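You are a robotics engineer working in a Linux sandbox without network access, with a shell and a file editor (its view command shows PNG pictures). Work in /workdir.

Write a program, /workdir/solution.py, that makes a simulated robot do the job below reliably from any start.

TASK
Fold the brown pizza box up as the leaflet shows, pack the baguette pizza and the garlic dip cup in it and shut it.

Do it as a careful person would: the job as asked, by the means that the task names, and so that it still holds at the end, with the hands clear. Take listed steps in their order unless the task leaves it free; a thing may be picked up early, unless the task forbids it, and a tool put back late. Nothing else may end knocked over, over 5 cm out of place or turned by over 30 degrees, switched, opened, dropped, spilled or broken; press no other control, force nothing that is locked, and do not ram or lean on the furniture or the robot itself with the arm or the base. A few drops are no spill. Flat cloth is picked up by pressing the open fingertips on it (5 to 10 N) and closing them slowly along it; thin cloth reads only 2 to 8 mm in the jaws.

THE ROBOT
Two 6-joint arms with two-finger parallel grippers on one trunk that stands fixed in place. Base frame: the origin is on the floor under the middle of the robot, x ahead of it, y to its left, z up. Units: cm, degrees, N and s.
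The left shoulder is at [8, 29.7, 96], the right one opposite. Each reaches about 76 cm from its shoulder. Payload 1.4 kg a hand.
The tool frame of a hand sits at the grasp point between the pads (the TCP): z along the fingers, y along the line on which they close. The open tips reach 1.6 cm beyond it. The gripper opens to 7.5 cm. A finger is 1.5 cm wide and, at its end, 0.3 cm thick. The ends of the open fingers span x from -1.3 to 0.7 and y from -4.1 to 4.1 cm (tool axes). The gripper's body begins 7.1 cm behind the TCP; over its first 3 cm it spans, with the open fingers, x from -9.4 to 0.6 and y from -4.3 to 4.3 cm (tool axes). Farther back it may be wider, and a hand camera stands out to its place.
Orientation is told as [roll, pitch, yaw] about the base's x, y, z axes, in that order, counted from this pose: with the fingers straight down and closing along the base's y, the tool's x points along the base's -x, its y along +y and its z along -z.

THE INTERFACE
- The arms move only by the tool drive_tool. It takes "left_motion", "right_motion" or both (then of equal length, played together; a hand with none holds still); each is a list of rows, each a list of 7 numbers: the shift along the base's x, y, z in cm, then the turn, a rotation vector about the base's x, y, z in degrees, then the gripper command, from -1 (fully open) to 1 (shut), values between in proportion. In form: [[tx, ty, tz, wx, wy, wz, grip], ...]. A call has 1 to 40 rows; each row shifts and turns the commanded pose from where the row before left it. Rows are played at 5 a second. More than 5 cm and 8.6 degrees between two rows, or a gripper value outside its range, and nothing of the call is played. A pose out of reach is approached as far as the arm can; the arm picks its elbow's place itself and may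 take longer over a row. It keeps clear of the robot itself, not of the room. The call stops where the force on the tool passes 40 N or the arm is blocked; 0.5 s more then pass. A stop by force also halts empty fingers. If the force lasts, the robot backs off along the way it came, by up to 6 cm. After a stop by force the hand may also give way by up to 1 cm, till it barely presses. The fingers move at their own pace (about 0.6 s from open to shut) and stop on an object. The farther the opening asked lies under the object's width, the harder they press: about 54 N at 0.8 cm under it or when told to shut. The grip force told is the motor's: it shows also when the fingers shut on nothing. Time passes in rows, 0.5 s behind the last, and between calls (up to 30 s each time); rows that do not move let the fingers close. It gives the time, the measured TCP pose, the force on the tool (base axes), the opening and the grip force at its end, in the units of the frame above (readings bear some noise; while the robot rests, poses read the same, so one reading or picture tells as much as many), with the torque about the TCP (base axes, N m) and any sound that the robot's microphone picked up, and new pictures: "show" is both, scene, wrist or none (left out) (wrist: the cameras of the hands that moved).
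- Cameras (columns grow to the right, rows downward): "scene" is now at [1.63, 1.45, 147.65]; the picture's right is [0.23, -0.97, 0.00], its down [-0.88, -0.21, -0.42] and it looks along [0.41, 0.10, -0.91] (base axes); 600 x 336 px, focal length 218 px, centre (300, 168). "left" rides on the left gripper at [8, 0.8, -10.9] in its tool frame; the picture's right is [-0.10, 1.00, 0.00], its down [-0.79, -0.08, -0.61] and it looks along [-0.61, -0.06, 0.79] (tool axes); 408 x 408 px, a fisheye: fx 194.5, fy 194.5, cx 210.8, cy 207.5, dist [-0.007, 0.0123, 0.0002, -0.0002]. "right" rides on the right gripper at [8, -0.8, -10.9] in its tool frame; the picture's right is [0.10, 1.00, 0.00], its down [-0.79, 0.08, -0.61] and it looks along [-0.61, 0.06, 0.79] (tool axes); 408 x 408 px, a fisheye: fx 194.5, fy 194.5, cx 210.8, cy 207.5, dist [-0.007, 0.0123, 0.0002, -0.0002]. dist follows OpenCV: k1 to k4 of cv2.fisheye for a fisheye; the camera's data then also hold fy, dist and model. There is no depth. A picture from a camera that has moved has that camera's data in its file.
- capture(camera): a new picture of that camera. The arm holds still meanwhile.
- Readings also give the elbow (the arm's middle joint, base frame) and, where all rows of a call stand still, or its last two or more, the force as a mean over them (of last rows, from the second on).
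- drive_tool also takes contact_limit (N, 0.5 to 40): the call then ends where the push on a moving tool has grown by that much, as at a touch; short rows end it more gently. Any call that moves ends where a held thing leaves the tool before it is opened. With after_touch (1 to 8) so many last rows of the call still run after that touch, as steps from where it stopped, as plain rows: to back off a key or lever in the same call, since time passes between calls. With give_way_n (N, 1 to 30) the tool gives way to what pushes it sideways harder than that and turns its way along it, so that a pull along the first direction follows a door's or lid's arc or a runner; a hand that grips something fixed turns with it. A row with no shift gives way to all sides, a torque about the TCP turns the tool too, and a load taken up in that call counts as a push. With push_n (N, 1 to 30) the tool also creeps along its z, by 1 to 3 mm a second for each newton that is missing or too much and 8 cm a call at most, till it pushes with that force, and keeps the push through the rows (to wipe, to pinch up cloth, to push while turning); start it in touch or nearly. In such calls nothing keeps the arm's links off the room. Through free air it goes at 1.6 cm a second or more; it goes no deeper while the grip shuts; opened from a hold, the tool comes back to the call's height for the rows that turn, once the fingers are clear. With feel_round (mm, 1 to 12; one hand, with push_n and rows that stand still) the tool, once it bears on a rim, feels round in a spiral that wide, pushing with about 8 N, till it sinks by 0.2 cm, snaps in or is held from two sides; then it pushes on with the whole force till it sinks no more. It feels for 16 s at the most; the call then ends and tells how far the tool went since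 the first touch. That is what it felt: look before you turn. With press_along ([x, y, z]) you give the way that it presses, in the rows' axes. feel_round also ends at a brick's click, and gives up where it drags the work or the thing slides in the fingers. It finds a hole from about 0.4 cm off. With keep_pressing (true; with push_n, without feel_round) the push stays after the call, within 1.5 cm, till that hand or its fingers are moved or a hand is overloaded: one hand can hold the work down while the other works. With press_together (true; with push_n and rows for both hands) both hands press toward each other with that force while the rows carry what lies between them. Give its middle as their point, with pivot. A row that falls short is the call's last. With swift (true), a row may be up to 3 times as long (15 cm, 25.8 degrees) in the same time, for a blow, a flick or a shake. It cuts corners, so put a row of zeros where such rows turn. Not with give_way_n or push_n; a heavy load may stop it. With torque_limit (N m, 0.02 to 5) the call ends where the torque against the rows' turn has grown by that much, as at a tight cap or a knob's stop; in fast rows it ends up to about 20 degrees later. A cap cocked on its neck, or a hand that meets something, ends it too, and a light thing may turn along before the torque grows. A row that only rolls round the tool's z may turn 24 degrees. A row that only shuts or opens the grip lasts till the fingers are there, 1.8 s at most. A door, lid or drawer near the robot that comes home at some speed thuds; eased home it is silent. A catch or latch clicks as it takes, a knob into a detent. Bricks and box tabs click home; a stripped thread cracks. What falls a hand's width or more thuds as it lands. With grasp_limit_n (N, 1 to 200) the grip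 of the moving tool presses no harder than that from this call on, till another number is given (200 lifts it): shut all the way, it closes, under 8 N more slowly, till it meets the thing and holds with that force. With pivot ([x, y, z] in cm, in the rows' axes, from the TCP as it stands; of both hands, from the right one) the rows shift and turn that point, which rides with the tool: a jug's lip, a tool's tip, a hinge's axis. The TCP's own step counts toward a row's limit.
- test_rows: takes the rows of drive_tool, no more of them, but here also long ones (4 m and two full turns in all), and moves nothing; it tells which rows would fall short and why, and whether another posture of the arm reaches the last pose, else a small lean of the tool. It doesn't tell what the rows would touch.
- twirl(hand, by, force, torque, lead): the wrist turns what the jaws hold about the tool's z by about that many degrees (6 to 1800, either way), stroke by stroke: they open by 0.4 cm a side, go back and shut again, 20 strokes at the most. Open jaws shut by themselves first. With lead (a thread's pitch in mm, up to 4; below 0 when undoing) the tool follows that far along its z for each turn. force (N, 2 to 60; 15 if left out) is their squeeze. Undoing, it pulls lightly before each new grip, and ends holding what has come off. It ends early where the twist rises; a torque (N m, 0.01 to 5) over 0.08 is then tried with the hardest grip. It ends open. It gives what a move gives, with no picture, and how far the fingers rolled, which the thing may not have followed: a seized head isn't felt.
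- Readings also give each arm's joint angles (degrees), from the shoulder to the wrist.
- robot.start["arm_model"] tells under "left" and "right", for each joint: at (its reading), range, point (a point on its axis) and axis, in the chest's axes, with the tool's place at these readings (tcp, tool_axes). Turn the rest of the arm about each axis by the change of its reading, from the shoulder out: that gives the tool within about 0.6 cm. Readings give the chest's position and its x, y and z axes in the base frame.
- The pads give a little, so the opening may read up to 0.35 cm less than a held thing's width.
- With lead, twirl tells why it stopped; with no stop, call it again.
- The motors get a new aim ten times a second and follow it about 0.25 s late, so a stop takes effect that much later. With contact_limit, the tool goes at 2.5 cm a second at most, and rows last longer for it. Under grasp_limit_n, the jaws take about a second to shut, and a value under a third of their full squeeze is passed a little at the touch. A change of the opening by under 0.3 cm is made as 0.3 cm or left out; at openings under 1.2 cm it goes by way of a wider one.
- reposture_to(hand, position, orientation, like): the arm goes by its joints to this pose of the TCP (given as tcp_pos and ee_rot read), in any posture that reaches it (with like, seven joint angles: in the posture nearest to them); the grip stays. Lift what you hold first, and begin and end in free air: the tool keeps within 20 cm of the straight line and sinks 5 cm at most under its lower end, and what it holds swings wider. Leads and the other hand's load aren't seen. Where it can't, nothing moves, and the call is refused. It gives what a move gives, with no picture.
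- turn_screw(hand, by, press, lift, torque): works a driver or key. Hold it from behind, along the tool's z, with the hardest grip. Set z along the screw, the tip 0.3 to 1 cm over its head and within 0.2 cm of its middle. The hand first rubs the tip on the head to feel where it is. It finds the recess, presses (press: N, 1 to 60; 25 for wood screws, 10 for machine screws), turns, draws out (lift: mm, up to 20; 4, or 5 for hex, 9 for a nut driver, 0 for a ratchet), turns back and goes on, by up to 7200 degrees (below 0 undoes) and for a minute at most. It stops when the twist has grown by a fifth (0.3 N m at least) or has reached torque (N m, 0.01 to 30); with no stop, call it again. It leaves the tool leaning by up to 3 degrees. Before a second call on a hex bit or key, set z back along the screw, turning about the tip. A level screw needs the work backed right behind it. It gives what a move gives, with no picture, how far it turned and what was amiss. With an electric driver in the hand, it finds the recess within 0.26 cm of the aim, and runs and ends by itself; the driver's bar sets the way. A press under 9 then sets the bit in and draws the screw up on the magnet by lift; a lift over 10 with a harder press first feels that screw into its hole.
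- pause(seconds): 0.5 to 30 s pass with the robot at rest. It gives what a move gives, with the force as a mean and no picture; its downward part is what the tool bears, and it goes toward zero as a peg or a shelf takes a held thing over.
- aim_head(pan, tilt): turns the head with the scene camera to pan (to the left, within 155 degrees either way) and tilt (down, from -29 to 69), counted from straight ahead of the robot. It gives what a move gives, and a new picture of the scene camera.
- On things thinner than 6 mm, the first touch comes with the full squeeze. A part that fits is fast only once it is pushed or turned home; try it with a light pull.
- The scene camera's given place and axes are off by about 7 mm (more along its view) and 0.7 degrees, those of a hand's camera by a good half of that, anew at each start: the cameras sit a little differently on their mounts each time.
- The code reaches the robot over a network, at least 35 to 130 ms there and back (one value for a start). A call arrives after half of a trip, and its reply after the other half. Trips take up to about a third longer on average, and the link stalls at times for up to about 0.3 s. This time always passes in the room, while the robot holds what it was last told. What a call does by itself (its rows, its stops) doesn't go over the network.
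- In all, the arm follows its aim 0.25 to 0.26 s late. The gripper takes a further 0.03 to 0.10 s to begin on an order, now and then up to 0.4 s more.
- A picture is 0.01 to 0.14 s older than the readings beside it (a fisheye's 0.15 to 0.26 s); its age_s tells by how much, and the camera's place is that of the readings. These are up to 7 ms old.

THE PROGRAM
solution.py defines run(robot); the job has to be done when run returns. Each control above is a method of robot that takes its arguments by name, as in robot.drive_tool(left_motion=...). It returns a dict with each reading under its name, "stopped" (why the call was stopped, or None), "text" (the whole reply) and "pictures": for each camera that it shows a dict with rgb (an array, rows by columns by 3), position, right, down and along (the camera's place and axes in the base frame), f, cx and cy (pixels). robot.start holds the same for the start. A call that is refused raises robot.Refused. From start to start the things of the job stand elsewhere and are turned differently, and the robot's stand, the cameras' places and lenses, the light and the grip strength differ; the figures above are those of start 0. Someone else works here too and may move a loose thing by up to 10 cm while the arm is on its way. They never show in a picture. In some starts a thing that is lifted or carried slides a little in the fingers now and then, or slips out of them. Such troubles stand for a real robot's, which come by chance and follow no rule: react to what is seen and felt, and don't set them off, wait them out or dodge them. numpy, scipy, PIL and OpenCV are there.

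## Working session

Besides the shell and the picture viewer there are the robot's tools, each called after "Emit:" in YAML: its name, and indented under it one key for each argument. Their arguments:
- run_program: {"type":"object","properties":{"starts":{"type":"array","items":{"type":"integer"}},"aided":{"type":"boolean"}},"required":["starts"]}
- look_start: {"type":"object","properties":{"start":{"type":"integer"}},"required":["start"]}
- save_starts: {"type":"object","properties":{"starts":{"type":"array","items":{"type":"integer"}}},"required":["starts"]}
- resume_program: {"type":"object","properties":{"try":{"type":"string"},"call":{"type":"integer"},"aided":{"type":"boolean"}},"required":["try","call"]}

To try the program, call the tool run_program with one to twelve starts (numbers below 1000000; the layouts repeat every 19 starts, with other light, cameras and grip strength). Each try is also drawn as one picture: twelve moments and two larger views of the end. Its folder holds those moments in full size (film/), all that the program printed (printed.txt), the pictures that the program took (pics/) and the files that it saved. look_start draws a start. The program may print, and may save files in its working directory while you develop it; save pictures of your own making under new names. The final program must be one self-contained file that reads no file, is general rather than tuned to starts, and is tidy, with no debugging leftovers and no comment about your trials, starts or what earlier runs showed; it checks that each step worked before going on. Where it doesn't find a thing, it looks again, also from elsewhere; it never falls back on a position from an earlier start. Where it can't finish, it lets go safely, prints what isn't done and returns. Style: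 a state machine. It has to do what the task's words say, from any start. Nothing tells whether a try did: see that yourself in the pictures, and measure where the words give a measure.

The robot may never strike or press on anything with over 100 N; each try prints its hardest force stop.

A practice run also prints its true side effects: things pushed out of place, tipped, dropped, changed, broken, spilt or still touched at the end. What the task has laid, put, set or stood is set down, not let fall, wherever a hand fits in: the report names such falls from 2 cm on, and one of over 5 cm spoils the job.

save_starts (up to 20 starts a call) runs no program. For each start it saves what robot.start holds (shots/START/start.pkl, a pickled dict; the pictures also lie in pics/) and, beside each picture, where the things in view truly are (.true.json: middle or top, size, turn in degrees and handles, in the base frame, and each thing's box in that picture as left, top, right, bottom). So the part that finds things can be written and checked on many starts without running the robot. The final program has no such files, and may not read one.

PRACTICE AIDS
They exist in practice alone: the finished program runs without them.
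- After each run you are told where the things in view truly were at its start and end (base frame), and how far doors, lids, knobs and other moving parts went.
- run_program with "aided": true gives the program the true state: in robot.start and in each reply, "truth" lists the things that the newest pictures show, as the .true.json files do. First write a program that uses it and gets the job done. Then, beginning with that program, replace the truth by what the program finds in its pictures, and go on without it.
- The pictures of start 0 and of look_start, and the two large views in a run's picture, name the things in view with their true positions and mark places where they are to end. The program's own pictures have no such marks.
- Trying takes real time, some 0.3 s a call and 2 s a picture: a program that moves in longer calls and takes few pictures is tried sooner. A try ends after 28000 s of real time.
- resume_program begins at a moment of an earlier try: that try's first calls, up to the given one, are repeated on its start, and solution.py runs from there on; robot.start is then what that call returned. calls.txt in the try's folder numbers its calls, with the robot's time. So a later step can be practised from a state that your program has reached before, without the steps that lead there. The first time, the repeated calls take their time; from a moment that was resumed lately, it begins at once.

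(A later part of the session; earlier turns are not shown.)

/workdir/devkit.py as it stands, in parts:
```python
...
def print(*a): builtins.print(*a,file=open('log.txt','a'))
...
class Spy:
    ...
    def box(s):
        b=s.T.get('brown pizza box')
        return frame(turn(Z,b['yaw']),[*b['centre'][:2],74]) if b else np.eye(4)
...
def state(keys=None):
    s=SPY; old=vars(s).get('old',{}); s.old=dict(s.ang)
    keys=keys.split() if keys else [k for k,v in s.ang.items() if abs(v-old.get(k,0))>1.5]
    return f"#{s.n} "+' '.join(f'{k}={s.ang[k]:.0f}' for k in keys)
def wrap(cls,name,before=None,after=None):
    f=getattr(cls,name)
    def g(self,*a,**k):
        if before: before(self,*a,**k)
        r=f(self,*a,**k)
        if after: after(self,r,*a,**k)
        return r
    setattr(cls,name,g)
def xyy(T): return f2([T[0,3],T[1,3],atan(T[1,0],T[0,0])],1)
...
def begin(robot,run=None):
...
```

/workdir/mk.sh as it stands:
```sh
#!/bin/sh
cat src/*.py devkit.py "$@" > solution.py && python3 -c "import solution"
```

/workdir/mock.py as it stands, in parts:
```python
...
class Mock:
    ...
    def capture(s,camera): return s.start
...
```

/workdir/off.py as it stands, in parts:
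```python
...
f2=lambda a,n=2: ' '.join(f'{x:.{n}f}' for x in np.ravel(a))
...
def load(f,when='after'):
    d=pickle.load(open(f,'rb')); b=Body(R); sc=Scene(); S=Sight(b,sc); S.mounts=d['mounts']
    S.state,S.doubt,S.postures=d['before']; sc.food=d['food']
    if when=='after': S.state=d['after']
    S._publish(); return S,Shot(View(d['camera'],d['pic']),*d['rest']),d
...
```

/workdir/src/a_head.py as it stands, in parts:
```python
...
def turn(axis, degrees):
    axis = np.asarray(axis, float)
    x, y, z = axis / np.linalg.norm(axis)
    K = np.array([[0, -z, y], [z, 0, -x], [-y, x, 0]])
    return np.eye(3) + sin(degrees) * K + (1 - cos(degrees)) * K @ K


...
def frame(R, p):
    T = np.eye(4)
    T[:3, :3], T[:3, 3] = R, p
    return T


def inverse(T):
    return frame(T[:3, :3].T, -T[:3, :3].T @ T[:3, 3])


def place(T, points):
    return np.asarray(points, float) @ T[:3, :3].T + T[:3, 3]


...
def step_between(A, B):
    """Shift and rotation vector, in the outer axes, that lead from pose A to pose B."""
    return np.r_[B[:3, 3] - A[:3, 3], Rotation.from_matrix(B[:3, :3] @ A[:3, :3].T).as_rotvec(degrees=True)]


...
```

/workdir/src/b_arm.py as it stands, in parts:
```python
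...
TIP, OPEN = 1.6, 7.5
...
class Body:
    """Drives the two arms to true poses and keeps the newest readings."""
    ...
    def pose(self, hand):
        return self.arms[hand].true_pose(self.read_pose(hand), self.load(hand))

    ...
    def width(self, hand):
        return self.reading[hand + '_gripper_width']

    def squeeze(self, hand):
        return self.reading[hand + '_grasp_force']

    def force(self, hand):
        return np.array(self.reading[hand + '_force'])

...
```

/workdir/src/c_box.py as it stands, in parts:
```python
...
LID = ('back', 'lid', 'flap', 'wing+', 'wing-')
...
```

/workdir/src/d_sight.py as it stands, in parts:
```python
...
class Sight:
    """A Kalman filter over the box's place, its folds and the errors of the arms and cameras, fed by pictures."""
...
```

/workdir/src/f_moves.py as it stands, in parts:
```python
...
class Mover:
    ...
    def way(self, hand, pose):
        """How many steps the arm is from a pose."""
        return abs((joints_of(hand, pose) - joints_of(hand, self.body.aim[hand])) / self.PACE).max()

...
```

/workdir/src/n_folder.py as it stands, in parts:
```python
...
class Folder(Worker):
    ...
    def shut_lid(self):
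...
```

```bash
cd /workdir && sed -n '/=== shut/,$p' runs/085_start71/log.txt | cut -c1-170 | head -30; echo; sed -n '/=== shut/,$p' runs/085_start78/log.txt | cut -c1-170 | head -50; grep -h "=== crease_lid" -A70 runs/085_start71/log.txt | grep -E "STROKE|->|SLIDE" | tail -9
```

```text
=== shut at #510 t=1225 #510 
  #521 box moved -0.6 2.6 2.0
  #528 box moved 0.4 2.5 8.0
  #531 see s ok 232 0.74 -0.9 -0.1 0.3 -0.3 bear-=94/89~2 back=87/53~1 inner=93/99~0 top=86/80~0 lid=90/55~1 flap=86/39~1
  #531 see s ok 196 0.96 -1.0 -0.1 0.2 -0.2 bear-=94/89~2 back=15/53~4 inner=93/99~0 top=86/80~0 lid=3/55~4 flap=86/39~1
  #531 see s ok 196 0.96 -1.0 -0.1 0.2 -0.2 bear-=94/89~2 back=36/53~4 inner=93/99~0 top=86/80~0 lid=3/55~4 flap=86/39~1
  #531 see s ok 196 0.96 -1.0 -0.1 0.2 -0.2 bear-=94/89~2 back=45/53~4 inner=93/99~0 top=86/80~0 lid=25/55~4 flap=86/39~1
  #531 see s ok 409 0.96 -0.9 -0.1 0.2 -0.1 bear-=94/89~2 inner=93/99~0 top=86/80~0 flap=86/39~1
  #531 see s ok 167 0.98 -0.9 -0.1 0.2 -0.3 bear-=94/89~2 back=80/53~4 inner=93/99~0 top=86/80~0 lid=60/55~4 flap=86/39~1
  #531 see s ok 230 0.73 -1.0 -0.1 0.2 -0.3 bear-=94/89~2 back=93/53~2 inner=93/99~0 top=86/80~0 lid=85/55~2 flap=86/39~1
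SLIDE 38.6 18.5 11.9 -> 39.0 19.0 6.0
  slide from 38.6 18.5 11.9 ('left', '0 -3', '-0.5 0.9 0.0', '0.0 0.0 -1.0')
shut: no free way for the left hand
  #534 see s ok 415 0.97 -0.9 -0.1 0.3 -0.0 bear-=94/89~2 inner=93/99~0 top=86/80~0 flap=86/39~1
  #534 see s ok 201 0.97 -0.9 -0.1 0.3 -0.1 bear-=94/89~2 back=15/53~4 inner=93/99~0 top=86/80~0 lid=3/55~4 flap=86/39~1
  #534 see s ok 201 0.97 -0.9 -0.1 0.3 -0.1 bear-=94/89~2 back=36/53~4 inner=93/99~0 top=86/80~0 lid=3/55~4 flap=86/39~1
  #534 see s ok 201 0.97 -0.9 -0.1 0.3 -0.1 bear-=94/89~2 back=45/53~4 inner=93/99~0 top=86/80~0 lid=25/55~4 flap=86/39~1
  #534 see s ok 414 0.97 -0.9 -0.1 0.3 -0.0 bear-=94/89~2 inner=93/99~0 top=86/80~0 flap=86/39~1
  #534 see s ok 171 0.99 -0.9 -0.1 0.3 -0.2 bear-=94/89~2 back=80/53~4 inner=93/99~0 top=86/80~0 lid=60/55~4 flap=86/39~1
  #534 see s ok 233 0.74 -0.9 -0.1 0.3 -0.1 bear-=94/89~2 back=92/53~2 inner=93/99~0 top=86/80~0 lid=85/55~2 flap=86/39~1
=== shut at #534 t=1307 #534 bear-=89 back=53 lid=55 bear+=86 flap=39
SLIDE 38.6 18.5 12.0 -> 39.0 19.0 6.0
  slide from 38.6 18.5 12.0 ('left', '0 -3', '-0.5 0.9 0.0', '0.0 0.0 -1.0')
shut: no free way for the left hand
  #537 see s ok 377 0.96 -0.9 -0.1 0.3 -0.1 bear-=94/89~2 inner=93/99~0 top=86/80~0 flap=86/39~1
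  #537 see s ok 200 0.96 -0.9 -0.1 0.3 -0.1 bear-=94/89~2 back=15/53~4 inner=93/99~0 top=86/80~0 lid=3/55~4 flap=86/39~1
  #537 see s ok 200 0.97 -0.9 -0.1 0.3 -0.1 bear-=94/89~2 back=36/53~4 inner=93/99~0 top=86/80~0 lid=3/55~4 flap=86/39~1
  #537 see s ok 200 0.97 -0.9 -0.1 0.3 -0.1 bear-=94/89~2 back=45/53~4 inner=93/99~0 top=86/80~0 lid=25/55~4 flap=86/39~1
  #537 see s ok 414 0.97 -0.9 -0.1 0.3 -0.1 bear-=94/89~2 inner=93/99~0 top=86/80~0 flap=86/39~1
  #537 see s ok 170 0.98 -0.9 -0.1 0.3 -0.2 bear-=94/89~2 back=80/53~4 inner=93/99~0 top=86/80~0 lid=60/55~4 flap=86/39~1

=== shut at #602 t=1521 #602 
  #613 box moved -0.4 1.6 1.0
  #620 box moved 0.9 4.6 13.0
  #623 see s ok 201 0.71 0.3 -0.3 0.2 0.1 back=89/41~1 lid=92/48~1 flap=86/67~1
  #623 see s ok 196 0.98 0.3 -0.3 0.2 0.4 back=15/41~4 lid=3/48~4 flap=86/67~1
  #623 see s ok 197 0.99 0.3 -0.3 0.2 0.4 back=36/41~4 lid=3/48~4 flap=86/67~1
  #623 see s ok 376 0.99 0.2 -0.3 0.2 0.5 lid=44/48~2 flap=86/67~1
  #623 see s ok 373 0.98 0.3 -0.3 0.2 0.3 flap=86/67~1
  #623 see s ok 180 0.99 0.3 -0.3 0.2 0.2 back=58/41~4 lid=58/48~4 flap=86/67~1
  #623 see s ok 162 0.99 0.3 -0.3 0.2 0.2 back=80/41~4 lid=60/48~4 flap=86/67~1
  #623 see s ok 250 0.73 0.3 -0.3 0.2 0.1 back=94/41~2 lid=83/48~2 flap=86/67~1
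  #626 see r ok 250 0.92 0.2 -0.3 0.2 0.6 flap=86/67~1
  #630 see l ok 188 0.85 0.3 -0.2 0.2 0.5 flap=85/67~1
  #631 box moved 4.3 -3.4 -26.0
  #632 box moved 1.8 -3.3 -19.0
  #643 see s ok 165 0.63 -0.5 -0.3 0.2 90.1 back=89/86~1 lid=92/53~1 flap=86/-2~1
  #643 see s ok 140 0.97 0.2 -0.1 0.2 0.8 back=15/86~4 lid=3/53~4 flap=86/-2~1
  #643 see s ok 140 0.98 0.2 -0.1 0.2 0.8 back=36/86~4 lid=3/53~4 flap=86/-2~1
  #643 see s ok 140 0.98 0.2 -0.1 0.2 0.8 back=45/86~4 lid=25/53~4 flap=86/-2~1
  #643 see s ok 237 0.75 0.4 -0.2 0.2 -0.3 back=52/86~2 lid=44/53~2 flap=86/-2~1
  #643 see s ok 135 0.99 0.2 -0.1 0.2 1.7 back=58/86~4 lid=58/53~4 flap=86/-2~1
  #643 see s ok 141 0.99 0.2 -0.1 0.2 1.4 back=80/86~4 lid=60/53~4 flap=86/-2~1
  #643 see s ok 188 0.73 0.2 -0.1 0.2 0.6 back=95/86~2 lid=81/53~2 flap=86/-2~1
SLIDE 46.1 16.4 -29.3 -> 43.0 19.0 -6.0
  slide from 46.1 16.4 -29.3 ('left', '-3 -6', '-0.9 0.5 0.0', '0.0 0.0 -1.0')
  #647 see l ok 178 0.84 0.5 -0.3 0.2 0.2 back=53/50~2 lid=43/53~2 flap=86/-2~1
  #650 box moved 0.6 0.1 2.0
  #651 box moved -0.8 0.7 1.0
  #653 see s ok 176 0.99 0.3 -0.3 0.2 -0.2 back=55/49~2 lid=43/52~2 flap=86/-2~1
  #654 see l ok 126 0.91 0.3 -0.2 0.2 -0.1 back=56/49~2 lid=44/52~2 flap=86/-2~2
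  slide from 45.6 17.2 -26.1 ('left', '-3 -6', '-0.9 0.5 0.0', '0.0 0.0 -1.0')
  #659 box moved 0.6 0.1 2.0
  #662 see s ok 177 0.99 0.3 -0.1 0.2 0.3 back=55/49~2 lid=45/52~2 flap=86/-2~2
  slide from 45.6 17.4 -24.8 ('left', '-3 -6', '-0.9 0.5 0.0', '0.0 0.0 -1.0')
  #668 box moved 0.4 -0.2 1.0
  #671 see s ok 178 0.99 0.3 -0.1 0.2 0.9 back=54/49~2 lid=46/52~2 flap=86/-2~2
  slide from 45.4 17.3 -24.1 ('left', '-3 -6', '-0.9 0.5 0.0', '0.0 0.0 -1.0')
  #677 box moved 0.8 0.1 1.0
  #679 box moved -0.4 0.0 -2.0
  #680 see s ok 173 0.99 0.4 -0.1 0.2 0.9 back=53/48~2 lid=46/51~2 flap=86/-2~2
  #681 see l ok 131 0.96 0.4 -0.2 0.2 0.9 back=53/48~2 lid=46/51~2 flap=86/-2~2 wing+=89/92~2
  slid 45.5 17.3 -24.1
  #685 see r ok 182 0.81 0.4 -0.1 0.2 0.8 back=53/48~2 lid=46/51~2 flap=86/-2~2
  #689 see l ok 274 0.90 0.4 -0.1 0.2 0.7 flap=87/-2~2
  #690 box moved 1.3 -2.5 7.0
  #691 box moved -4.7 -5.2 52.0
  #692 box moved 0.2 0.5 -2.0
  #695 box moved -0.9 -0.7 7.0
  #697 box moved -0.7 0.8 1.0
  #702 see s NO 119 0.48 5.3 6.6 0.2 -64.3 back=89/53~1 lid=92/56~1 flap=86/-14~1
STROKE #396 t944 from -0 end 30 0.0 0.0 1.0 1.0 inset 1.14 z -0.36 skew -0.2
  -> #399 flap=8
STROKE #408 t967 from 5 end 60 0.0 0.0 1.0 1.0 inset 2.52 z -0.37 skew -0.2
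  -> #411 flap=23
STROKE #420 t988 from 20 end 110 0.0 0.0 1.0 1.0 inset 2.87 z -0.36 skew 0.0
  -> #423 flap=57
STROKE #430 t1007 from 55 end 122 0.0 0.0 1.0 1.0 inset 4.31 z -0.31 skew 0.0
  -> #433 flap=65
CARRY right baguette 41.7 -18.8 150.0 -> 38.7 11.3 -157.1 true 42.9 -18.7 75.3 151.0 0.0
```

View /workdir/runs/085_start71/film.png

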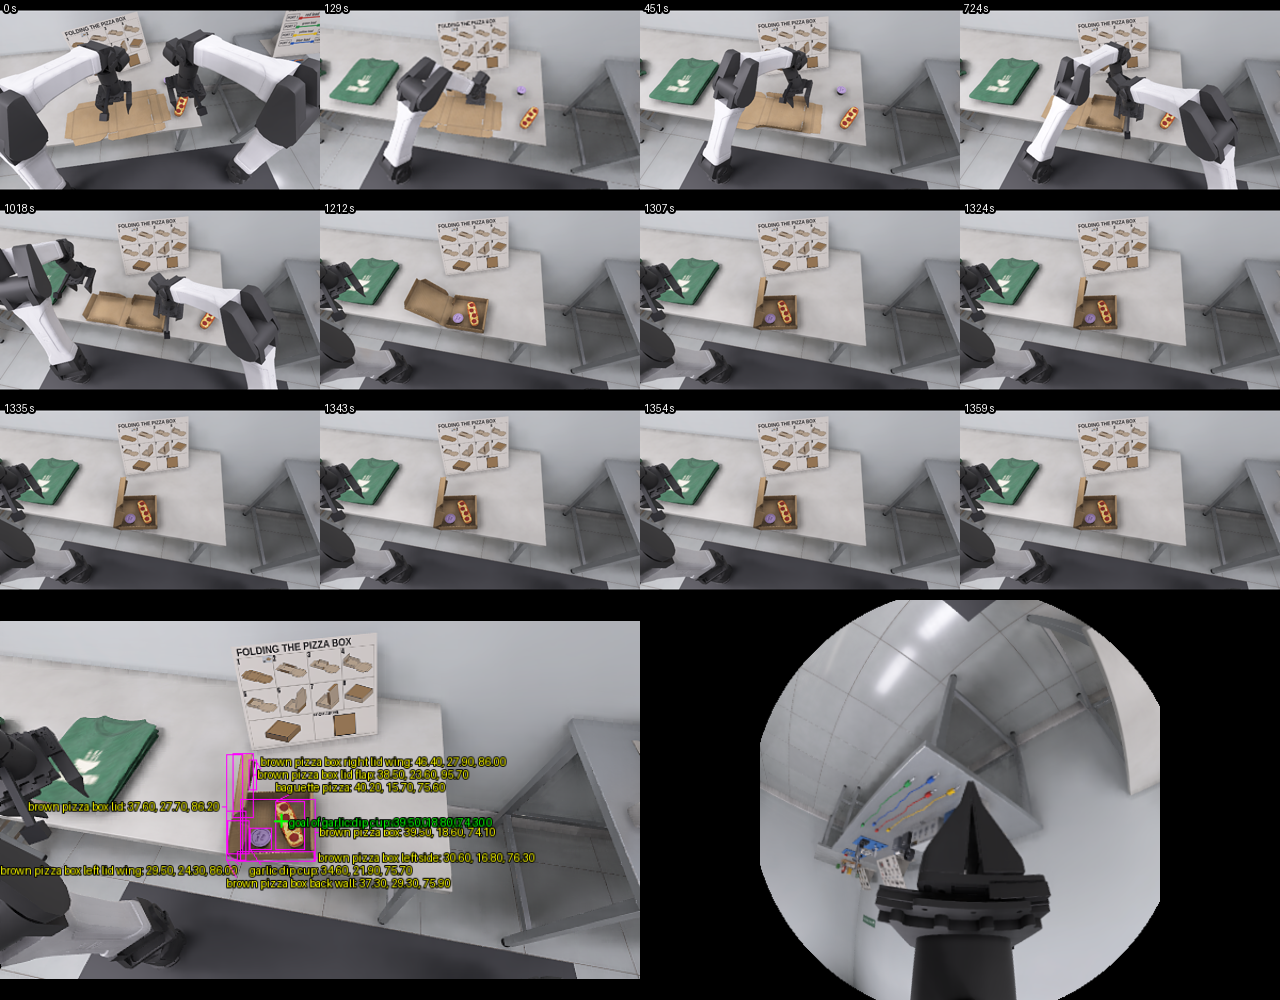

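```bash
cd /workdir && sed -n '511,531p' runs/085_start71/calls.txt | cut -c1-200; echo; sed -n '603,623p' runs/085_start78/calls.txt | cut -c1-200; ls runs/085_start71/pics | tail -22 | tr '\n' ' '; ls runs/085_start71/shot_05[12]*
```

```text
511 1225.2 s capture
512 1232.8 s drive_tool
513 1232.8 s capture
514 1234.3 s drive_tool
515 1238.2 s drive_tool
516 1246.9 s drive_tool
517 1248.0 s drive_tool
518 1248.1 s capture
519 1255.2 s drive_tool
520 1258.9 s drive_tool
521 1261.3 s drive_tool
522 1263.0 s drive_tool
523 1265.4 s drive_tool
524 1273.9 s drive_tool
525 1278.4 s drive_tool
526 1281.6 s drive_tool
527 1282.9 s drive_tool
528 1289.4 s drive_tool
529 1296.6 s drive_tool
530 1297.6 s aim_head
531 1297.7 s capture

603 1521.1 s capture
604 1528.1 s drive_tool
605 1528.2 s capture
606 1529.7 s drive_tool
607 1533.1 s drive_tool
608 1541.8 s drive_tool
609 1543.6 s drive_tool
610 1543.7 s capture
611 1550.9 s drive_tool
612 1554.7 s drive_tool
613 1556.9 s drive_tool
614 1558.7 s drive_tool
615 1560.9 s drive_tool
616 1569.5 s drive_tool
617 1573.9 s drive_tool
618 1577.1 s drive_tool
619 1578.5 s drive_tool
620 1584.5 s drive_tool
621 1591.3 s drive_tool
622 1592.4 s aim_head
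623 1592.5 s capture
581_scene.json 581_scene.png 582_scene.json 582_scene.png 583_scene.json 583_scene.png 584_scene.json 584_scene.png 585_scene.json 585_scene.png 586_scene.json 586_scene.png 587_scene.json 587_scene.png 588_scene.json 588_scene.png 589_scene.json 589_scene.png 590_scene.json 590_scene.png 591_scene.json 591_scene.png runs/085_start71/shot_0510.pkl
runs/085_start71/shot_0513.pkl
runs/085_start71/shot_0518.pkl
```

```bash
cd /workdir && for d in runs/084_* runs/085_*; do echo -n "${d:5} "; sed -n '/=== shut/,/=== done/p' $d/log.txt | grep -E "box moved|see . .. .*|===|SLIDE" | head -7 | sed -E 's/ (inner|top|bear.|fear.|wing.|side.)=\S+//g; s/see . ok [0-9]+ [0-9.]+//' | cut -c1-60 | tr -s ' ' | tr '\n' '|' | cut -c1-260; echo; done
```

```text
084_start59 === shut at #741 t=1764 #741 | #754 box moved -0.3 0.7 2.0| #755 box moved 0.2 -0.7 -2.0| #760 0.4 0.0 0.1 -0.3 lid=86/93~1|=== done at #760 t=1824 #760 back=90 lid=93 flap=88|

084_start60 === shut at #795 t=1992 #795 | #808 box moved -0.4 0.9 1.0| #814 -0.6 -0.3 0.3 0.1 lid=87/93~1|=== done at #814 t=2053 #814 back=89 lid=93 flap=87|

084_start61 === shut at #554 t=1392 #554 | #567 box moved -0.2 0.7 0.0| #573 1.0 -0.3 -0.2 -0.1 lid=85/93~1| #578 0.8 -0.1 -0.2 -0.4 lid=86/93~1|=== shut at #578 t=1488 #578 flap=87 lid=93 back=89| #581 0.8 -0.1 -0.2 -0.3 lid=87/93~1|=== shut at #581 t=1508 #581 |

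084_start62 === shut at #585 t=1475 #585 | #599 box moved -0.2 0.6 1.0| #600 box moved 0.1 -0.4 -2.0|=== done at #605 t=1536 #605 back=89 lid=93 flap=87|

084_start63 === shut at #563 t=1379 #563 | #581 0.2 0.2 -0.0 0.6 lid=86/93~1|=== done at #581 t=1437 #581 back=89 lid=93 flap=87|

084_start64 === shut at #593 t=1456 #593 back=34| #596 -0.0 -0.3 -0.2 -0.3|SLIDE 48.1 29.9 35.7 -> 48.0 21.0 18.0| #602 box moved 1.0 -7.3 -11.0| #605 see s NO 76 0.38 -1.1 -2.0 -0.2 -10.0 lid=4/0~1| #612 box moved 0.5 -1.4 -4.0| #621 box moved -0.6 0.0 -2.0|

084_start65 === shut at #596 t=1415 #596 | #608 box moved -0.3 0.9 0.0| #609 box moved 0.1 -0.8 -1.0| #614 0.2 -0.3 -0.2 0.5 lid=87/94~1|=== done at #614 t=1466 #614 flap=86 lid=94 back=88|

084_start66 === shut at #560 t=1350 #560 | #572 box moved -0.2 0.6 1.0| #578 -0.7 0.2 0.0 0.5 back=86/89~1|=== done at #578 t=1402 #578 back=89 lid=93 flap=87|

084_start67 === shut at #628 t=1562 #628 | #641 box moved 0.1 -0.7 -2.0| #646 -0.7 -0.3 0.0 0.4 lid=86/93~1|=== done at #646 t=1616 #646 back=89 lid=93 flap=88|

084_start68 === shut at #602 t=1493 #602 | #614 box moved -0.4 1.2 1.0| #615 box moved 0.3 -1.2 -2.0| #620 0.3 -0.4 -0.3 -0.5 lid=87/92~1|=== done at #620 t=1546 #620 back=90 lid=92 flap=88|

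084_start69 
084_start70 === shut at #535 t=1286 #535| #548 box moved 0.0 0.9 1.0| #554 -0.1 -0.4 -0.2 -0.3|=== done at #554 t=1344 #554 flap=87 lid=93 back=89|

085_start71 === shut at #510 t=1225 #510 | #521 box moved -0.6 2.6 2.0| #528 box moved 0.4 2.5 8.0| #531 -0.9 -0.1 0.3 -0.3 back=87/53~1 lid=90/55~1 flap=86/| #531 -1.0 -0.1 0.2 -0.2 back=15/53~4 lid=3/55~4 flap=86/3| #531 -1.0 -0.1 0.2 -0.2 back=36/53~4 lid=3/55~4 flap=8

085_start72 === shut at #803 t=2030 #803 | #815 box moved -0.3 0.6 1.0| #816 box moved 0.1 -0.8 -2.0| #823 0.3 -0.1 0.1 0.3| #823 0.3 -0.1 0.1 0.4 back=15/89~4 lid=3/93~4| #823 0.3 -0.1 0.1 0.4 back=36/89~4 lid=3/93~4| #823 0.3 -0.1 0.1 0.4 back=45/89~4 lid=25/93~4|

085_start73 === shut at #618 t=1500 #618 | #631 box moved -0.2 0.5 1.0| #632 box moved 0.0 -0.9 -2.0| #639 0.7 0.5 -0.2 -0.2| #639 0.7 0.4 -0.2 -0.1 back=15/89~4 lid=3/93~4| #639 0.7 0.4 -0.2 -0.1 back=36/89~4 lid=3/93~4| #639 0.7 0.4 -0.2 -0.2 back=45/89~4 lid=25/93~4|

085_start74 === shut at #592 t=1453 #592 | #600 0.2 0.4 -0.1 0.5| #605 box moved -0.2 1.0 0.0| #613 0.3 0.4 -0.1 0.4 back=15/89~4 lid=3/93~4| #613 0.3 0.4 -0.1 0.4 back=36/89~4 lid=3/93~4| #613 0.3 0.4 -0.1 0.4 back=45/89~4 lid=25/93~4| #613 0.3 0.4 -0.1 0.4 back=45/89~4 

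085_start75 === shut at #565 t=1382 #565 | #577 box moved -0.1 0.9 2.0| #585 0.3 -0.7 -0.2 0.1| #585 0.3 -0.7 -0.2 0.4 lid=3/93~4 back=15/89~4| #585 0.3 -0.7 -0.2 0.4 lid=3/93~4 back=36/89~4| #585 0.3 -0.7 -0.2 0.4 lid=25/93~4 back=45/89~4| #585 0.3 -0.7 -0.2 0.4 lid=48/9

085_start76 === shut at #595 t=1429 #595 | #607 box moved 0.0 0.8 0.0| #608 box moved 0.0 -0.7 -2.0| #615 0.3 -0.0 -0.3 0.8| #615 0.3 -0.1 -0.3 0.9 back=15/90~4 lid=3/92~4| #615 0.3 -0.1 -0.3 0.9 back=36/90~4 lid=3/92~4| #615 0.3 -0.1 -0.3 0.9 back=45/90~4 lid=25/92~4|

085_start77 
085_start78 === shut at #602 t=1521 #602 | #613 box moved -0.4 1.6 1.0| #620 box moved 0.9 4.6 13.0| #623 0.3 -0.3 0.2 0.1 back=89/41~1 lid=92/48~1 flap=86/67| #623 0.3 -0.3 0.2 0.4 back=15/41~4 lid=3/48~4 flap=86/67~| #623 0.3 -0.3 0.2 0.4 back=36/41~4 lid=3/48~4 flap=86

085_start79 === shut at #677 t=1707 #677 | #685 -0.2 -0.2 0.3 0.2| #690 box moved -0.2 0.9 0.0| #698 -0.1 -0.2 0.3 0.4 lid=91/95~1| #698 -0.1 -0.3 0.3 0.4 back=15/87~4 lid=3/95~4| #698 -0.1 -0.3 0.3 0.4 back=36/87~4 lid=3/95~4| #698 -0.1 -0.3 0.3 0.4 back=45/87~4 lid=25/9

085_start80 === shut at #584 t=1414 #584 | #596 box moved -0.2 1.0 0.0| #604 1.2 -0.2 -0.3 0.1 back=15/89~4 lid=3/93~4| #604 1.2 -0.2 -0.3 0.1 back=36/89~4 lid=3/93~4| #604 1.2 -0.2 -0.3 0.1 back=45/89~4 lid=25/93~4| #604 1.2 -0.2 -0.3 0.1 back=45/89~4 lid=48/93~4| #604 1

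085_start81 === shut at #628 t=1578 #628 | #648 -0.3 -0.5 0.0 0.2| #648 -0.3 -0.5 -0.0 0.5 lid=3/92~4 back=15/90~4| #648 -0.3 -0.5 -0.0 0.5 lid=3/92~4 back=36/90~4| #648 -0.3 -0.5 -0.0 0.5 lid=25/92~4 back=45/90~4| #648 -0.3 -0.5 -0.0 0.5 lid=48/92~4 back=45/90~4| #648 -0

085_start88 === shut at #610 t=1484 #610 | #617 -0.2 -0.1 -0.0 0.3| #622 box moved -0.5 0.6 2.0| #630 -0.2 -0.1 -0.0 -0.0| #630 -0.2 -0.1 -0.0 0.1 back=15/90~4 lid=3/93~4| #630 -0.2 -0.1 -0.0 0.1 back=36/90~4 lid=3/93~4| #630 -0.2 -0.1 -0.0 0.1 back=45/90~4 lid=25/93~4|
```

```bash
cd /workdir && cat > t.py <<'EOF'
exec(open('off.py').read())
import builtins
ims=[]
for run in sorted(glob.glob('runs/085_*')):
    L=open(run+'/log.txt').read()
    import re
    m=re.search(r'=== shut at #(\d+)',L)
    if not m: continue
    n=int(m.group(1)); fs=[f for f in sorted(glob.glob(run+'/shot_*.pkl')) if n<int(f[-8:-4])]
    f=[f for f in fs if pickle.load(open(f,'rb'))['camera']=='left'][0]
    S,sh,d=load(f); b=d['T']['brown pizza box']; B=frame(turn(Z,b['yaw']),[*b['centre'][:2],74])
    balls=sh.hiding; k=len(balls)//2
    tips=place(inverse(S.scene.box),balls[k:,:3]); low=tips[np.argsort(tips[:,2])[:2]].mean(0)
    print(f[5:],'box',f2([*b['centre'][:2],b['yaw']],1),'err',f2(step_between(B,S.scene.box)[[0,1,2,5]],1),'holder tip',f2(low,1),{k:round(d['ang'][k]) for k in LID if k in d['ang']},round(d['ang']['top']))
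EOF
python3 t.py
```

```text
085_start71/shot_0518.pkl box 39.7 13.5 1.0 err -1.0 -0.1 0.2 0.0 holder tip -7.7 -9.8 5.0 {'back': 38, 'lid': 2, 'flap': 63, 'wing+': 88, 'wing-': 91} 80
085_start72/shot_0810.pkl box 41.3 20.9 16.0 err 0.2 -0.1 0.1 -0.0 holder tip -10.6 -14.9 4.5 {'back': 38, 'lid': 0, 'flap': 62, 'wing+': 88, 'wing-': 90} 78
085_start73/shot_0626.pkl box 39.4 18.8 3.0 err 0.7 0.4 -0.2 0.2 holder tip -7.2 -9.2 5.1 {'back': 38, 'lid': 2, 'flap': 62, 'wing+': 93, 'wing-': 90} 84
085_start74/shot_0600.pkl box 38.5 13.3 6.0 err 0.2 0.4 -0.1 0.5 holder tip -6.3 -20.2 3.0 {'back': 37, 'lid': 0, 'flap': 62, 'wing+': 89, 'wing-': 92} 81
085_start75/shot_0572.pkl box 45.1 16.7 -1.0 err 0.2 -0.7 -0.2 0.3 holder tip -8.9 -15.4 4.8 {'back': 37, 'lid': 0, 'flap': 62, 'wing+': 88, 'wing-': 89} 80
085_start76/shot_0602.pkl box 40.5 15.9 0.0 err 0.3 0.0 -0.3 1.1 holder tip -7.6 -8.9 5.4 {'back': 38, 'lid': 3, 'flap': 64, 'wing+': 88, 'wing-': 91} 80
085_start78/shot_0610.pkl box 39.0 17.1 2.0 err 0.2 -0.2 0.2 0.8 holder tip -7.6 -9.9 4.8 {'back': 38, 'lid': 5, 'flap': 62, 'wing+': 92, 'wing-': 91} 80
085_start79/shot_0685.pkl box 39.4 16.3 9.0 err -0.2 -0.2 0.3 0.2 holder tip -6.9 -20.1 2.7 {'back': 38, 'lid': 2, 'flap': 61, 'wing+': 89, 'wing-': 88} 81
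085_start80/shot_0591.pkl box 38.9 17.4 7.0 err 1.2 -0.2 -0.3 0.4 holder tip -7.4 -9.5 5.3 {'back': 38, 'lid': 3, 'flap': 64, 'wing+': 90, 'wing-': 91} 80
085_start81/shot_0635.pkl box 40.2 13.1 -6.0 err -0.3 -0.5 0.0 0.5 holder tip -7.3 -9.5 5.2 {'back': 38, 'lid': 3, 'flap': 65, 'wing+': 89, 'wing-': 93} 80
085_start88/shot_0617.pkl box 44.9 11.3 -2.0 err -0.2 -0.1 -0.0 0.3 holder tip -9.0 -14.8 5.4 {'back': 38, 'lid': 0, 'flap': 66, 'wing+': 90, 'wing-': 94} 82
```

```bash
cd /workdir
cat >> devkit.py <<'EOF'
def _shut_tell(b,r,h,*a,**k):
    if SHUTTING[0] and (JOB.holding or SHUTTING[0]>1):
        SHUTTING[0]=2; B=SPY.box(); T=inverse(B)@b.pose('left'); H=inverse(B)@b.pose('right'); w=b.width('left')
        tips=sorted([place(T,[0,s*w/2,TIP]) for s in (-1,1)],key=lambda p:p[1])
        print('   S',h[0],re.sub('[a-z+-]+=','',state('back lid flap')),'box',xyy(B),'front',f2(tips[0],1),'rear',f2(tips[1][1:],1),'sq',b.squeeze('left'),'F',f2(b.force('left'),0),'| hold',f2(place(H,[0,0,TIP]),1),'F',f2(b.force('right'),0))
SHUTTING=[0]
wrap(Folder,'shut_lid',lambda s: SHUTTING.__setitem__(0,1),lambda s,r: SHUTTING.__setitem__(0,0))
wrap(Body,'_play',None,_shut_tell)
_reconsider=Sight.reconsider
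def reconsider(self,shot,g):
    global SPY
    s,SPY=SPY,None; before=self.state.copy(),self.doubt.copy(),dict(self.postures)
    ok=_reconsider(self,shot,g); SPY=s; v=shot.view
    pickle.dump(dict(pic=v.lens,camera=v.camera,rest=shot[1:],before=before,after=self.state.copy(),mounts=self.mounts,ang=dict(s.ang),T=dict(s.T),food=dict(self.scene.food)),open(f'shot_{s.n:04d}.pkl','wb'))
    print(f'  #{s.n} find',ok,f2(step_between(s.box(),self.scene.box)[[0,1,2,5]],1),' '.join(f'{n}={self.scene.angles[n]:.0f}/{s.ang[n]:.0f}' for n in s.ang if abs(self.scene.angles[n]-s.ang[n])>4 and n not in self.locked))
    return ok
Sight.reconsider=reconsider
EOF
cat > x.py <<'EOF'
VERBOSE=False
def run(robot):
    job,st=begin(robot,[('085_start71',510),('085_start78',602)])
    move=Body.move
    def split(self,hand,*goals,**k):
        if SHUTTING[0] and hand=='left' and JOB.holding and k.get('speed')==1:
            for g in goals[:-1:2]: move(self,hand,g,**{**k,'wait':0})
            return move(self,hand,goals[-1],**k)
        return move(self,hand,*goals,**k)
    Body.move=split
    job.shut_lid()
    SPY.capture(camera='scene')
EOF
./mk.sh x.py
```

```text
(no output)
```

Emit:
resume_program:
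  try: "085_start71"
  call: 510
  aided: true

```text
start 71: the program ran to its end; ended at 1290 s after 29 calls; force stops 0; side effects: pizza box lid is still touched; picture: runs/086_start71/film.png
truly, at the start (base frame, cm): brown pizza box middle [42.3, 7.5, 74.1], turned 5.0 degrees; baguette pizza middle [42.9, -18.7, 75.3], turned 151.0 degrees; brown pizza box inside top [42.3, 7.6, 74.3], turned 5.0 degrees; garlic dip cup middle [59.8, -13.9, 75.4], turned -13.0 degrees; brown pizza box left side middle [31.2, 6.5, 74.1], turned to 0.0 degrees (shut 90.0, open 0.0); brown pizza box left back ear middle [30.2, 18.1, 74.1], turned to 0.0 degrees (shut 90.0, open 0.0); brown pizza box back wall middle [41.3, 19.2, 74.1], turned to -0.0 degrees (shut 90.0, open 0.0); brown pizza box left front ear middle [32.2, -5.4, 74.1], turned to -0.0 degrees (shut 90.0, open 0.0); brown pizza box inner wall middle [43.8, -9.1, 74.1], turned to 0.0 degrees (shut 90.0, open 0.0); brown pizza box left lid wing middle [30.1, 29.7, 74.1], turned to 0.0 degrees (shut 90.0, open 0.0); brown pizza box front wall middle [43.4, -4.2, 74.1], turned to -0.0 degrees (shut 90.0, open 0.0); brown pizza box wall top middle [43.6, -6.7, 74.1], turned to 0.0 degrees (shut 90.0, open 0.0); brown pizza box lid middle [40.4, 30.3, 74.1], turned to 0.0 degrees (shut 90.0, open 0.0); brown pizza box right side middle [53.5, 8.4, 74.1], turned to 0.0 degrees (shut 90.0, open 0.0); brown pizza box right back ear middle [52.5, 20.1, 74.1], turned to 0.0 degrees (shut 90.0, open 0.0); brown pizza box right front ear middle [54.5, -3.4, 74.1], turned to -0.0 degrees (shut 90.0, open 0.0)
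truly, at the end (base frame, cm): brown pizza box middle [39.2, 16.0, 74.1], turned 3.0 degrees; baguette pizza middle [39.6, 13.3, 75.6], turned -156.0 degrees; brown pizza box inside top [39.2, 16.1, 74.3], turned 3.0 degrees; garlic dip cup middle [34.9, 20.1, 75.7], turned -10.0 degrees; brown pizza box lid flap middle [39.6, 7.1, 83.9], turned to 30.6 degrees (shut 90.0, open 0.0); brown pizza box wall top middle [39.7, 6.7, 78.5], turned to 80.0 degrees (shut 90.0, open 0.0); brown pizza box left front ear middle [33.3, 6.4, 76.4], turned to 89.5 degrees (shut 90.0, open 0.0); brown pizza box inner wall middle [39.6, 7.1, 76.5], turned to 98.9 degrees (shut 90.0, open 0.0); brown pizza box front wall middle [39.7, 6.4, 76.3], turned to 89.4 degrees (shut 90.0, open 0.0); brown pizza box lid middle [39.2, 17.3, 81.3], turned to 76.4 degrees (shut 90.0, open 0.0); brown pizza box right lid wing middle [47.8, 16.9, 79.9], turned to 88.2 degrees (shut 90.0, open 0.0); brown pizza box right side middle [48.3, 16.4, 76.3], turned to 88.8 degrees (shut 90.0, open 0.0); brown pizza box left lid wing middle [30.6, 16.1, 79.9], turned to 90.8 degrees (shut 90.0, open 0.0); brown pizza box left side middle [30.1, 15.5, 76.3], turned to 88.8 degrees (shut 90.0, open 0.0); brown pizza box right back ear middle [45.4, 25.5, 76.3], turned to 89.1 degrees (shut 90.0, open 0.0); brown pizza box back wall middle [38.8, 25.7, 76.3], turned to 84.9 degrees (shut 90.0, open 0.0)
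truly, parts that move: brown pizza box left side turns from 90 (shut) to 0 (open) degrees: 0 at the start, 0 to 148.5 on the way, 88.8 at the end; brown pizza box left back ear turns from 90 (shut) to 0 (open) degrees: 0 at the start, -35.6 to 170 on the way, 93.6 at the end; brown pizza box back wall turns from 90 (shut) to 0 (open) degrees: -0 at the start, -0.1 to 90.7 on the way, 84.9 at the end; brown pizza box left front ear turns from 90 (shut) to 0 (open) degrees: -0 at the start, -35.6 to 152.4 on the way, 89.5 at the end; brown pizza box inner wall turns from 90 (shut) to 0 (open) degrees: 0 at the start, -0.1 to 109 on the way, 98.9 at the end; brown pizza box left lid wing turns from 90 (shut) to 0 (open) degrees: 0 at the start, 0 to 157.1 on the way, 90.8 at the end; brown pizza box front wall turns from 90 (shut) to 0 (open) degrees: -0 at the start, -0 to 90.9 on the way, 89.4 at the end; brown pizza box wall top turns from 90 (shut) to 0 (open) degrees: 0 at the start, 0 to 98 on the way, 80 at the end
```

```bash
cd /workdir && cat runs/086_start71/log.txt | cut -c1-170
```

```text
   S r #514 38 2 63 box 39.7 13.5 1.0 front 0.6 0.7 11.2 rear 8.2 11.3 sq 0.0 F 1 -1 -0 | hold -8.5 -9.1 6.6 F -0 0 2
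   S r #515 38 2 63 box 39.7 13.5 1.0 front 0.6 0.7 11.2 rear 8.2 11.3 sq 0.1 F 0 2 0 | hold -8.3 -9.5 5.0 F -1 -2 14
   S l #517 38 2 63 box 39.7 13.5 1.0 front 2.3 30.4 13.2 rear 30.4 13.2 sq 0.1 F 2 1 -0 | hold -8.3 -9.5 5.0 F -0 -1 13
   S l #519 91 70 63 box 39.7 13.5 1.0 front 2.5 -2.8 9.2 rear -2.8 9.2 sq 0.1 F 0 0 2 | hold -8.3 -9.5 5.0 F 0 -2 14
   S l #520 91 71 63 box 39.7 13.5 1.0 front 2.5 -3.1 9.2 rear -2.4 8.9 sq 0.1 F -1 1 1 | hold -8.3 -9.5 5.0 F -0 -1 13
   S l #521 91 71 63 box 39.7 13.5 1.0 front 2.5 -4.2 9.7 rear -2.0 8.7 sq 0.5 F 2 -1 1 | hold -8.2 -9.5 5.0 F 0 -1 13
   S l #522 91 72 63 box 39.7 13.5 1.0 front 2.3 -5.7 10.2 rear -2.1 8.5 sq 0.6 F -2 0 1 | hold -8.2 -9.5 5.0 F 0 -1 13
   S l #523 91 72 63 box 39.7 13.5 1.0 front 2.2 -7.1 10.8 rear -2.0 8.5 sq 0.1 F -3 2 0 | hold -8.2 -9.5 5.0 F 0 -1 12
   S l #524 91 72 63 box 39.7 13.5 1.0 front 2.2 -8.6 11.5 rear -2.0 8.5 sq 0.1 F -0 0 0 | hold -8.2 -9.5 5.0 F -1 -1 13
   S l #525 91 71 63 box 39.7 13.5 1.0 front 2.2 -9.2 9.9 rear -2.1 8.8 sq 0.0 F 0 0 -1 | hold -8.2 -9.4 5.0 F -0 -1 12
   S l #526 91 70 63 box 39.7 13.5 1.0 front 2.2 -9.7 9.2 rear -2.3 8.9 sq 0.0 F -1 1 1 | hold -8.2 -9.4 5.0 F -0 -1 13
   S l #527 90 72 65 box 39.7 13.5 1.0 front 2.3 -9.6 8.9 rear -2.4 8.8 sq 0.4 F 0 -0 0 | hold -8.2 -9.4 5.0 F -0 -1 12
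   S l #528 86 78 71 box 39.7 13.5 1.0 front 2.3 -9.0 8.1 rear -2.6 8.5 sq 0.5 F -1 0 0 | hold -8.2 -9.4 5.0 F -0 -1 12
  #529 box moved -0.2 0.9 0.0
   S l #529 86 81 79 box 39.5 14.4 1.0 front 2.5 -8.8 7.3 rear -3.5 8.1 sq 0.2 F -1 0 -0 | hold -10.7 -13.3 0.8 F 1 -0 3
  #530 box moved -0.3 1.5 2.0
   S l #530 86 83 77 box 39.2 15.9 3.0 front 2.2 -9.1 6.7 rear -4.2 7.9 sq 0.7 F -1 -0 0 | hold -10.9 -14.4 0.8 F 0 -1 5
   S l #531 86 83 76 box 39.2 15.9 3.0 front 2.3 -9.3 6.3 rear -4.4 7.6 sq 0.4 F -2 2 1 | hold -10.9 -14.4 0.8 F 0 -1 7
   S l #532 86 83 77 box 39.2 16.0 3.0 front 2.4 -9.3 6.0 rear -4.8 7.6 sq 1.0 F -3 1 3 | hold -10.9 -14.5 0.8 F -0 -1 6
   S l #533 86 83 77 box 39.2 16.0 3.0 front 2.4 -9.3 5.8 rear -4.9 7.6 sq 1.1 F -0 -1 4 | hold -10.9 -14.5 0.8 F 0 -1 4
   S r #534 86 83 77 box 39.2 16.0 3.0 front 2.4 -9.4 5.8 rear -5.0 7.6 sq 1.3 F -1 0 4 | hold -8.7 -11.4 11.0 F 0 0 -1
   S l #536 91 88 11 box 39.2 16.0 3.0 front 2.3 -11.7 6.0 rear -5.2 5.1 sq 0.0 F -1 1 12 | hold -8.6 -11.4 11.1 F -1 -0 -0
   S l #537 90 86 30 box 39.2 16.0 3.0 front 2.5 -11.9 6.8 rear -5.4 5.9 sq 0.0 F 0 1 -0 | hold -8.6 -11.4 11.1 F -0 1 0
   S l #538 85 76 31 box 39.2 16.0 3.0 front 2.5 -12.2 11.2 rear -5.7 10.2 sq 0.5 F -0 0 -1 | hold -8.6 -11.4 11.1 F 1 0 -0
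```

```bash
cd /workdir && sed -n '/=== raise_sides/,$p' runs/085_start77/log.txt | cut -c1-150 | head -64
```

```text
=== raise_sides at #61 t=143 #61 
STROKE #66 t153 from -0 end 30 0.0 0.0 1.0 1.0 inset 0.88 z 0.14 skew -0.3
  felt 0.79
  -> #69 side+=10
STROKE #76 t179 from 9 end 60 0.0 0.0 1.0 1.0 inset 2.33 z 0.06 skew -0.3
  felt 2.13
  -> #79 side+=26
STROKE #88 t209 from 24 end 110 0.0 0.0 1.0 1.0 inset 3.09 z 0.04 skew 0.0
  felt 2.61
  -> #91 side+=56
STROKE #100 t234 from 57 end 132 0.0 0.0 1.0 1.0 inset 4.58 z 0.03 skew 0.0
  -> #103 side+=69
STROKE #110 t254 from 69 end 152 0.0 0.0 1.0 1.0 inset 5.36 z 0.02 skew 0.0
  -> #113 bear+=-11 side+=85 fear+=-11
  #115 see l ok 91 0.90 -0.2 0.0 0.2 -0.2 bear+=-2/-11~3 fear+=-2/-11~3
  #118 see l ok 86 1.01 -0.2 -0.0 0.2 -0.1 bear+=-2/-11~3 fear+=-6/-11~2
STROKE #120 t283 from -0 end 30 0.0 0.0 -1.0 1.0 inset 1.03 z 0.11 skew -0.5
  felt 1.06
  -> #123 side-=9
  #126 see l ok 229 0.99 -0.5 -0.4 0.2 -0.3 bear+=-3/-11~2 fear+=-7/-11~2
  #129 see l ok 84 0.98 -0.3 -0.4 0.1 -0.5 bear+=-4/-11~2 fear+=-7/-11~2
STROKE #131 t314 from 11 end 60 -3.5 0.0 1.0 1.0 inset 2.75 z 0.20 skew 0.0
  felt 2.86
  -> #134 side-=26
  #139 see l ok 132 1.01 -0.5 -0.3 0.1 -0.4 bear+=-5/-11~2
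STROKE #141 t339 from 27 end 110 0.0 15.0 1.0 1.0 inset 3.10 z 0.19 skew 0.0
  felt 3.07
  -> #144 side-=56
  #149 see l ok 145 1.02 -0.4 -0.2 0.1 -0.5 bear+=-6/-11~2
STROKE #151 t365 from 57 end 132 0.0 15.0 1.0 1.0 inset 4.41 z 0.07 skew 0.0
  -> #154 side-=71
STROKE #161 t388 from 72 end 152 0.0 15.0 1.0 1.0 inset 5.41 z 0.10 skew 0.0
  -> #164 bear-=-18 side-=86 fear-=-18
  #166 see l ok 102 0.90 -0.4 -0.3 0.1 -0.4 bear-=0/-18~3 bear+=-6/-11~2 fear-=-0/-18~3
=== fold_ears at #166 t=406 #166 
  #169 see l ok 155 0.97 -0.4 -0.3 0.1 -0.3 bear-=-1/-18~2 bear+=-6/-11~2 fear-=-1/-18~3
  #179 see r ok 93 1.00 -0.2 -0.1 0.0 -0.2 bear-=-1/-18~2 bear+=-7/-11~2 fear-=-0/-18~3 fear+=58/83~28
  #182 see l ok 84 1.00 -0.2 -0.1 0.0 -0.6 bear-=-1/-18~2 bear+=-8/-11~2 fear-=-0/-18~3
EAR fear+ #182 side+=76 fear+=83
  #184 see l ok 189 0.88 -0.3 -0.2 0.0 -0.4 bear-=-2/-18~2 fear-=1/-18~1
  #187 see l ok 128 0.85 -0.3 -0.1 0.0 -0.3 bear-=-1/-18~2 fear-=1/-18~1
  #191 see r ok 138 0.88 -0.3 -0.1 -0.1 -0.3 bear-=-2/-18~1 fear-=1/-18~1
  #193 box moved -0.4 1.0 -4.0
  #198 see l ok 95 1.00 -0.3 -0.4 -0.1 -0.4 side-=87/40~5 fear-=58/-14~28
fold_ears: cannot see how the fear- stands
  #207 see s ok 222 0.83 -0.2 0.0 -0.1 -0.5 side-=87/40~5 fear-=58/-14~34
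=== fold_ears at #207 t=511 #207 bear-=-4 side-=40 fear-=-14
EAR fear+ #207 
fold_ears: cannot see how the fear- stands
  #218 see s ok 221 0.83 -0.2 0.0 -0.1 -0.5 side-=87/40~5 fear-=58/-14~40
=== fold_ears at #218 t=541 #218 
EAR fear+ #218 
fold_ears: cannot see how the fear- stands
  #229 see s ok 222 0.83 -0.2 0.0 -0.1 -0.5 side-=87/40~5 fear-=58/-14~45
=== fold_ears at #229 t=570 #229 
EAR fear+ #229 
fold_ears: cannot see how the fear- stands
  #240 see s ok 221 0.83 -0.2 -0.0 -0.1 -0.5 side-=87/40~6 fear-=58/-14~49
=== fold_ears at #240 t=600 #240 
EAR fear+ #240 
fold_ears: cannot see how the fear- stands
  #251 see s ok 222 0.83 -0.2 -0.0 -0.1 -0.5 side-=87/40~6 fear-=58/-14~53
=== fold_ears at #251 t=631 #251 
EAR fear+ #251 
```

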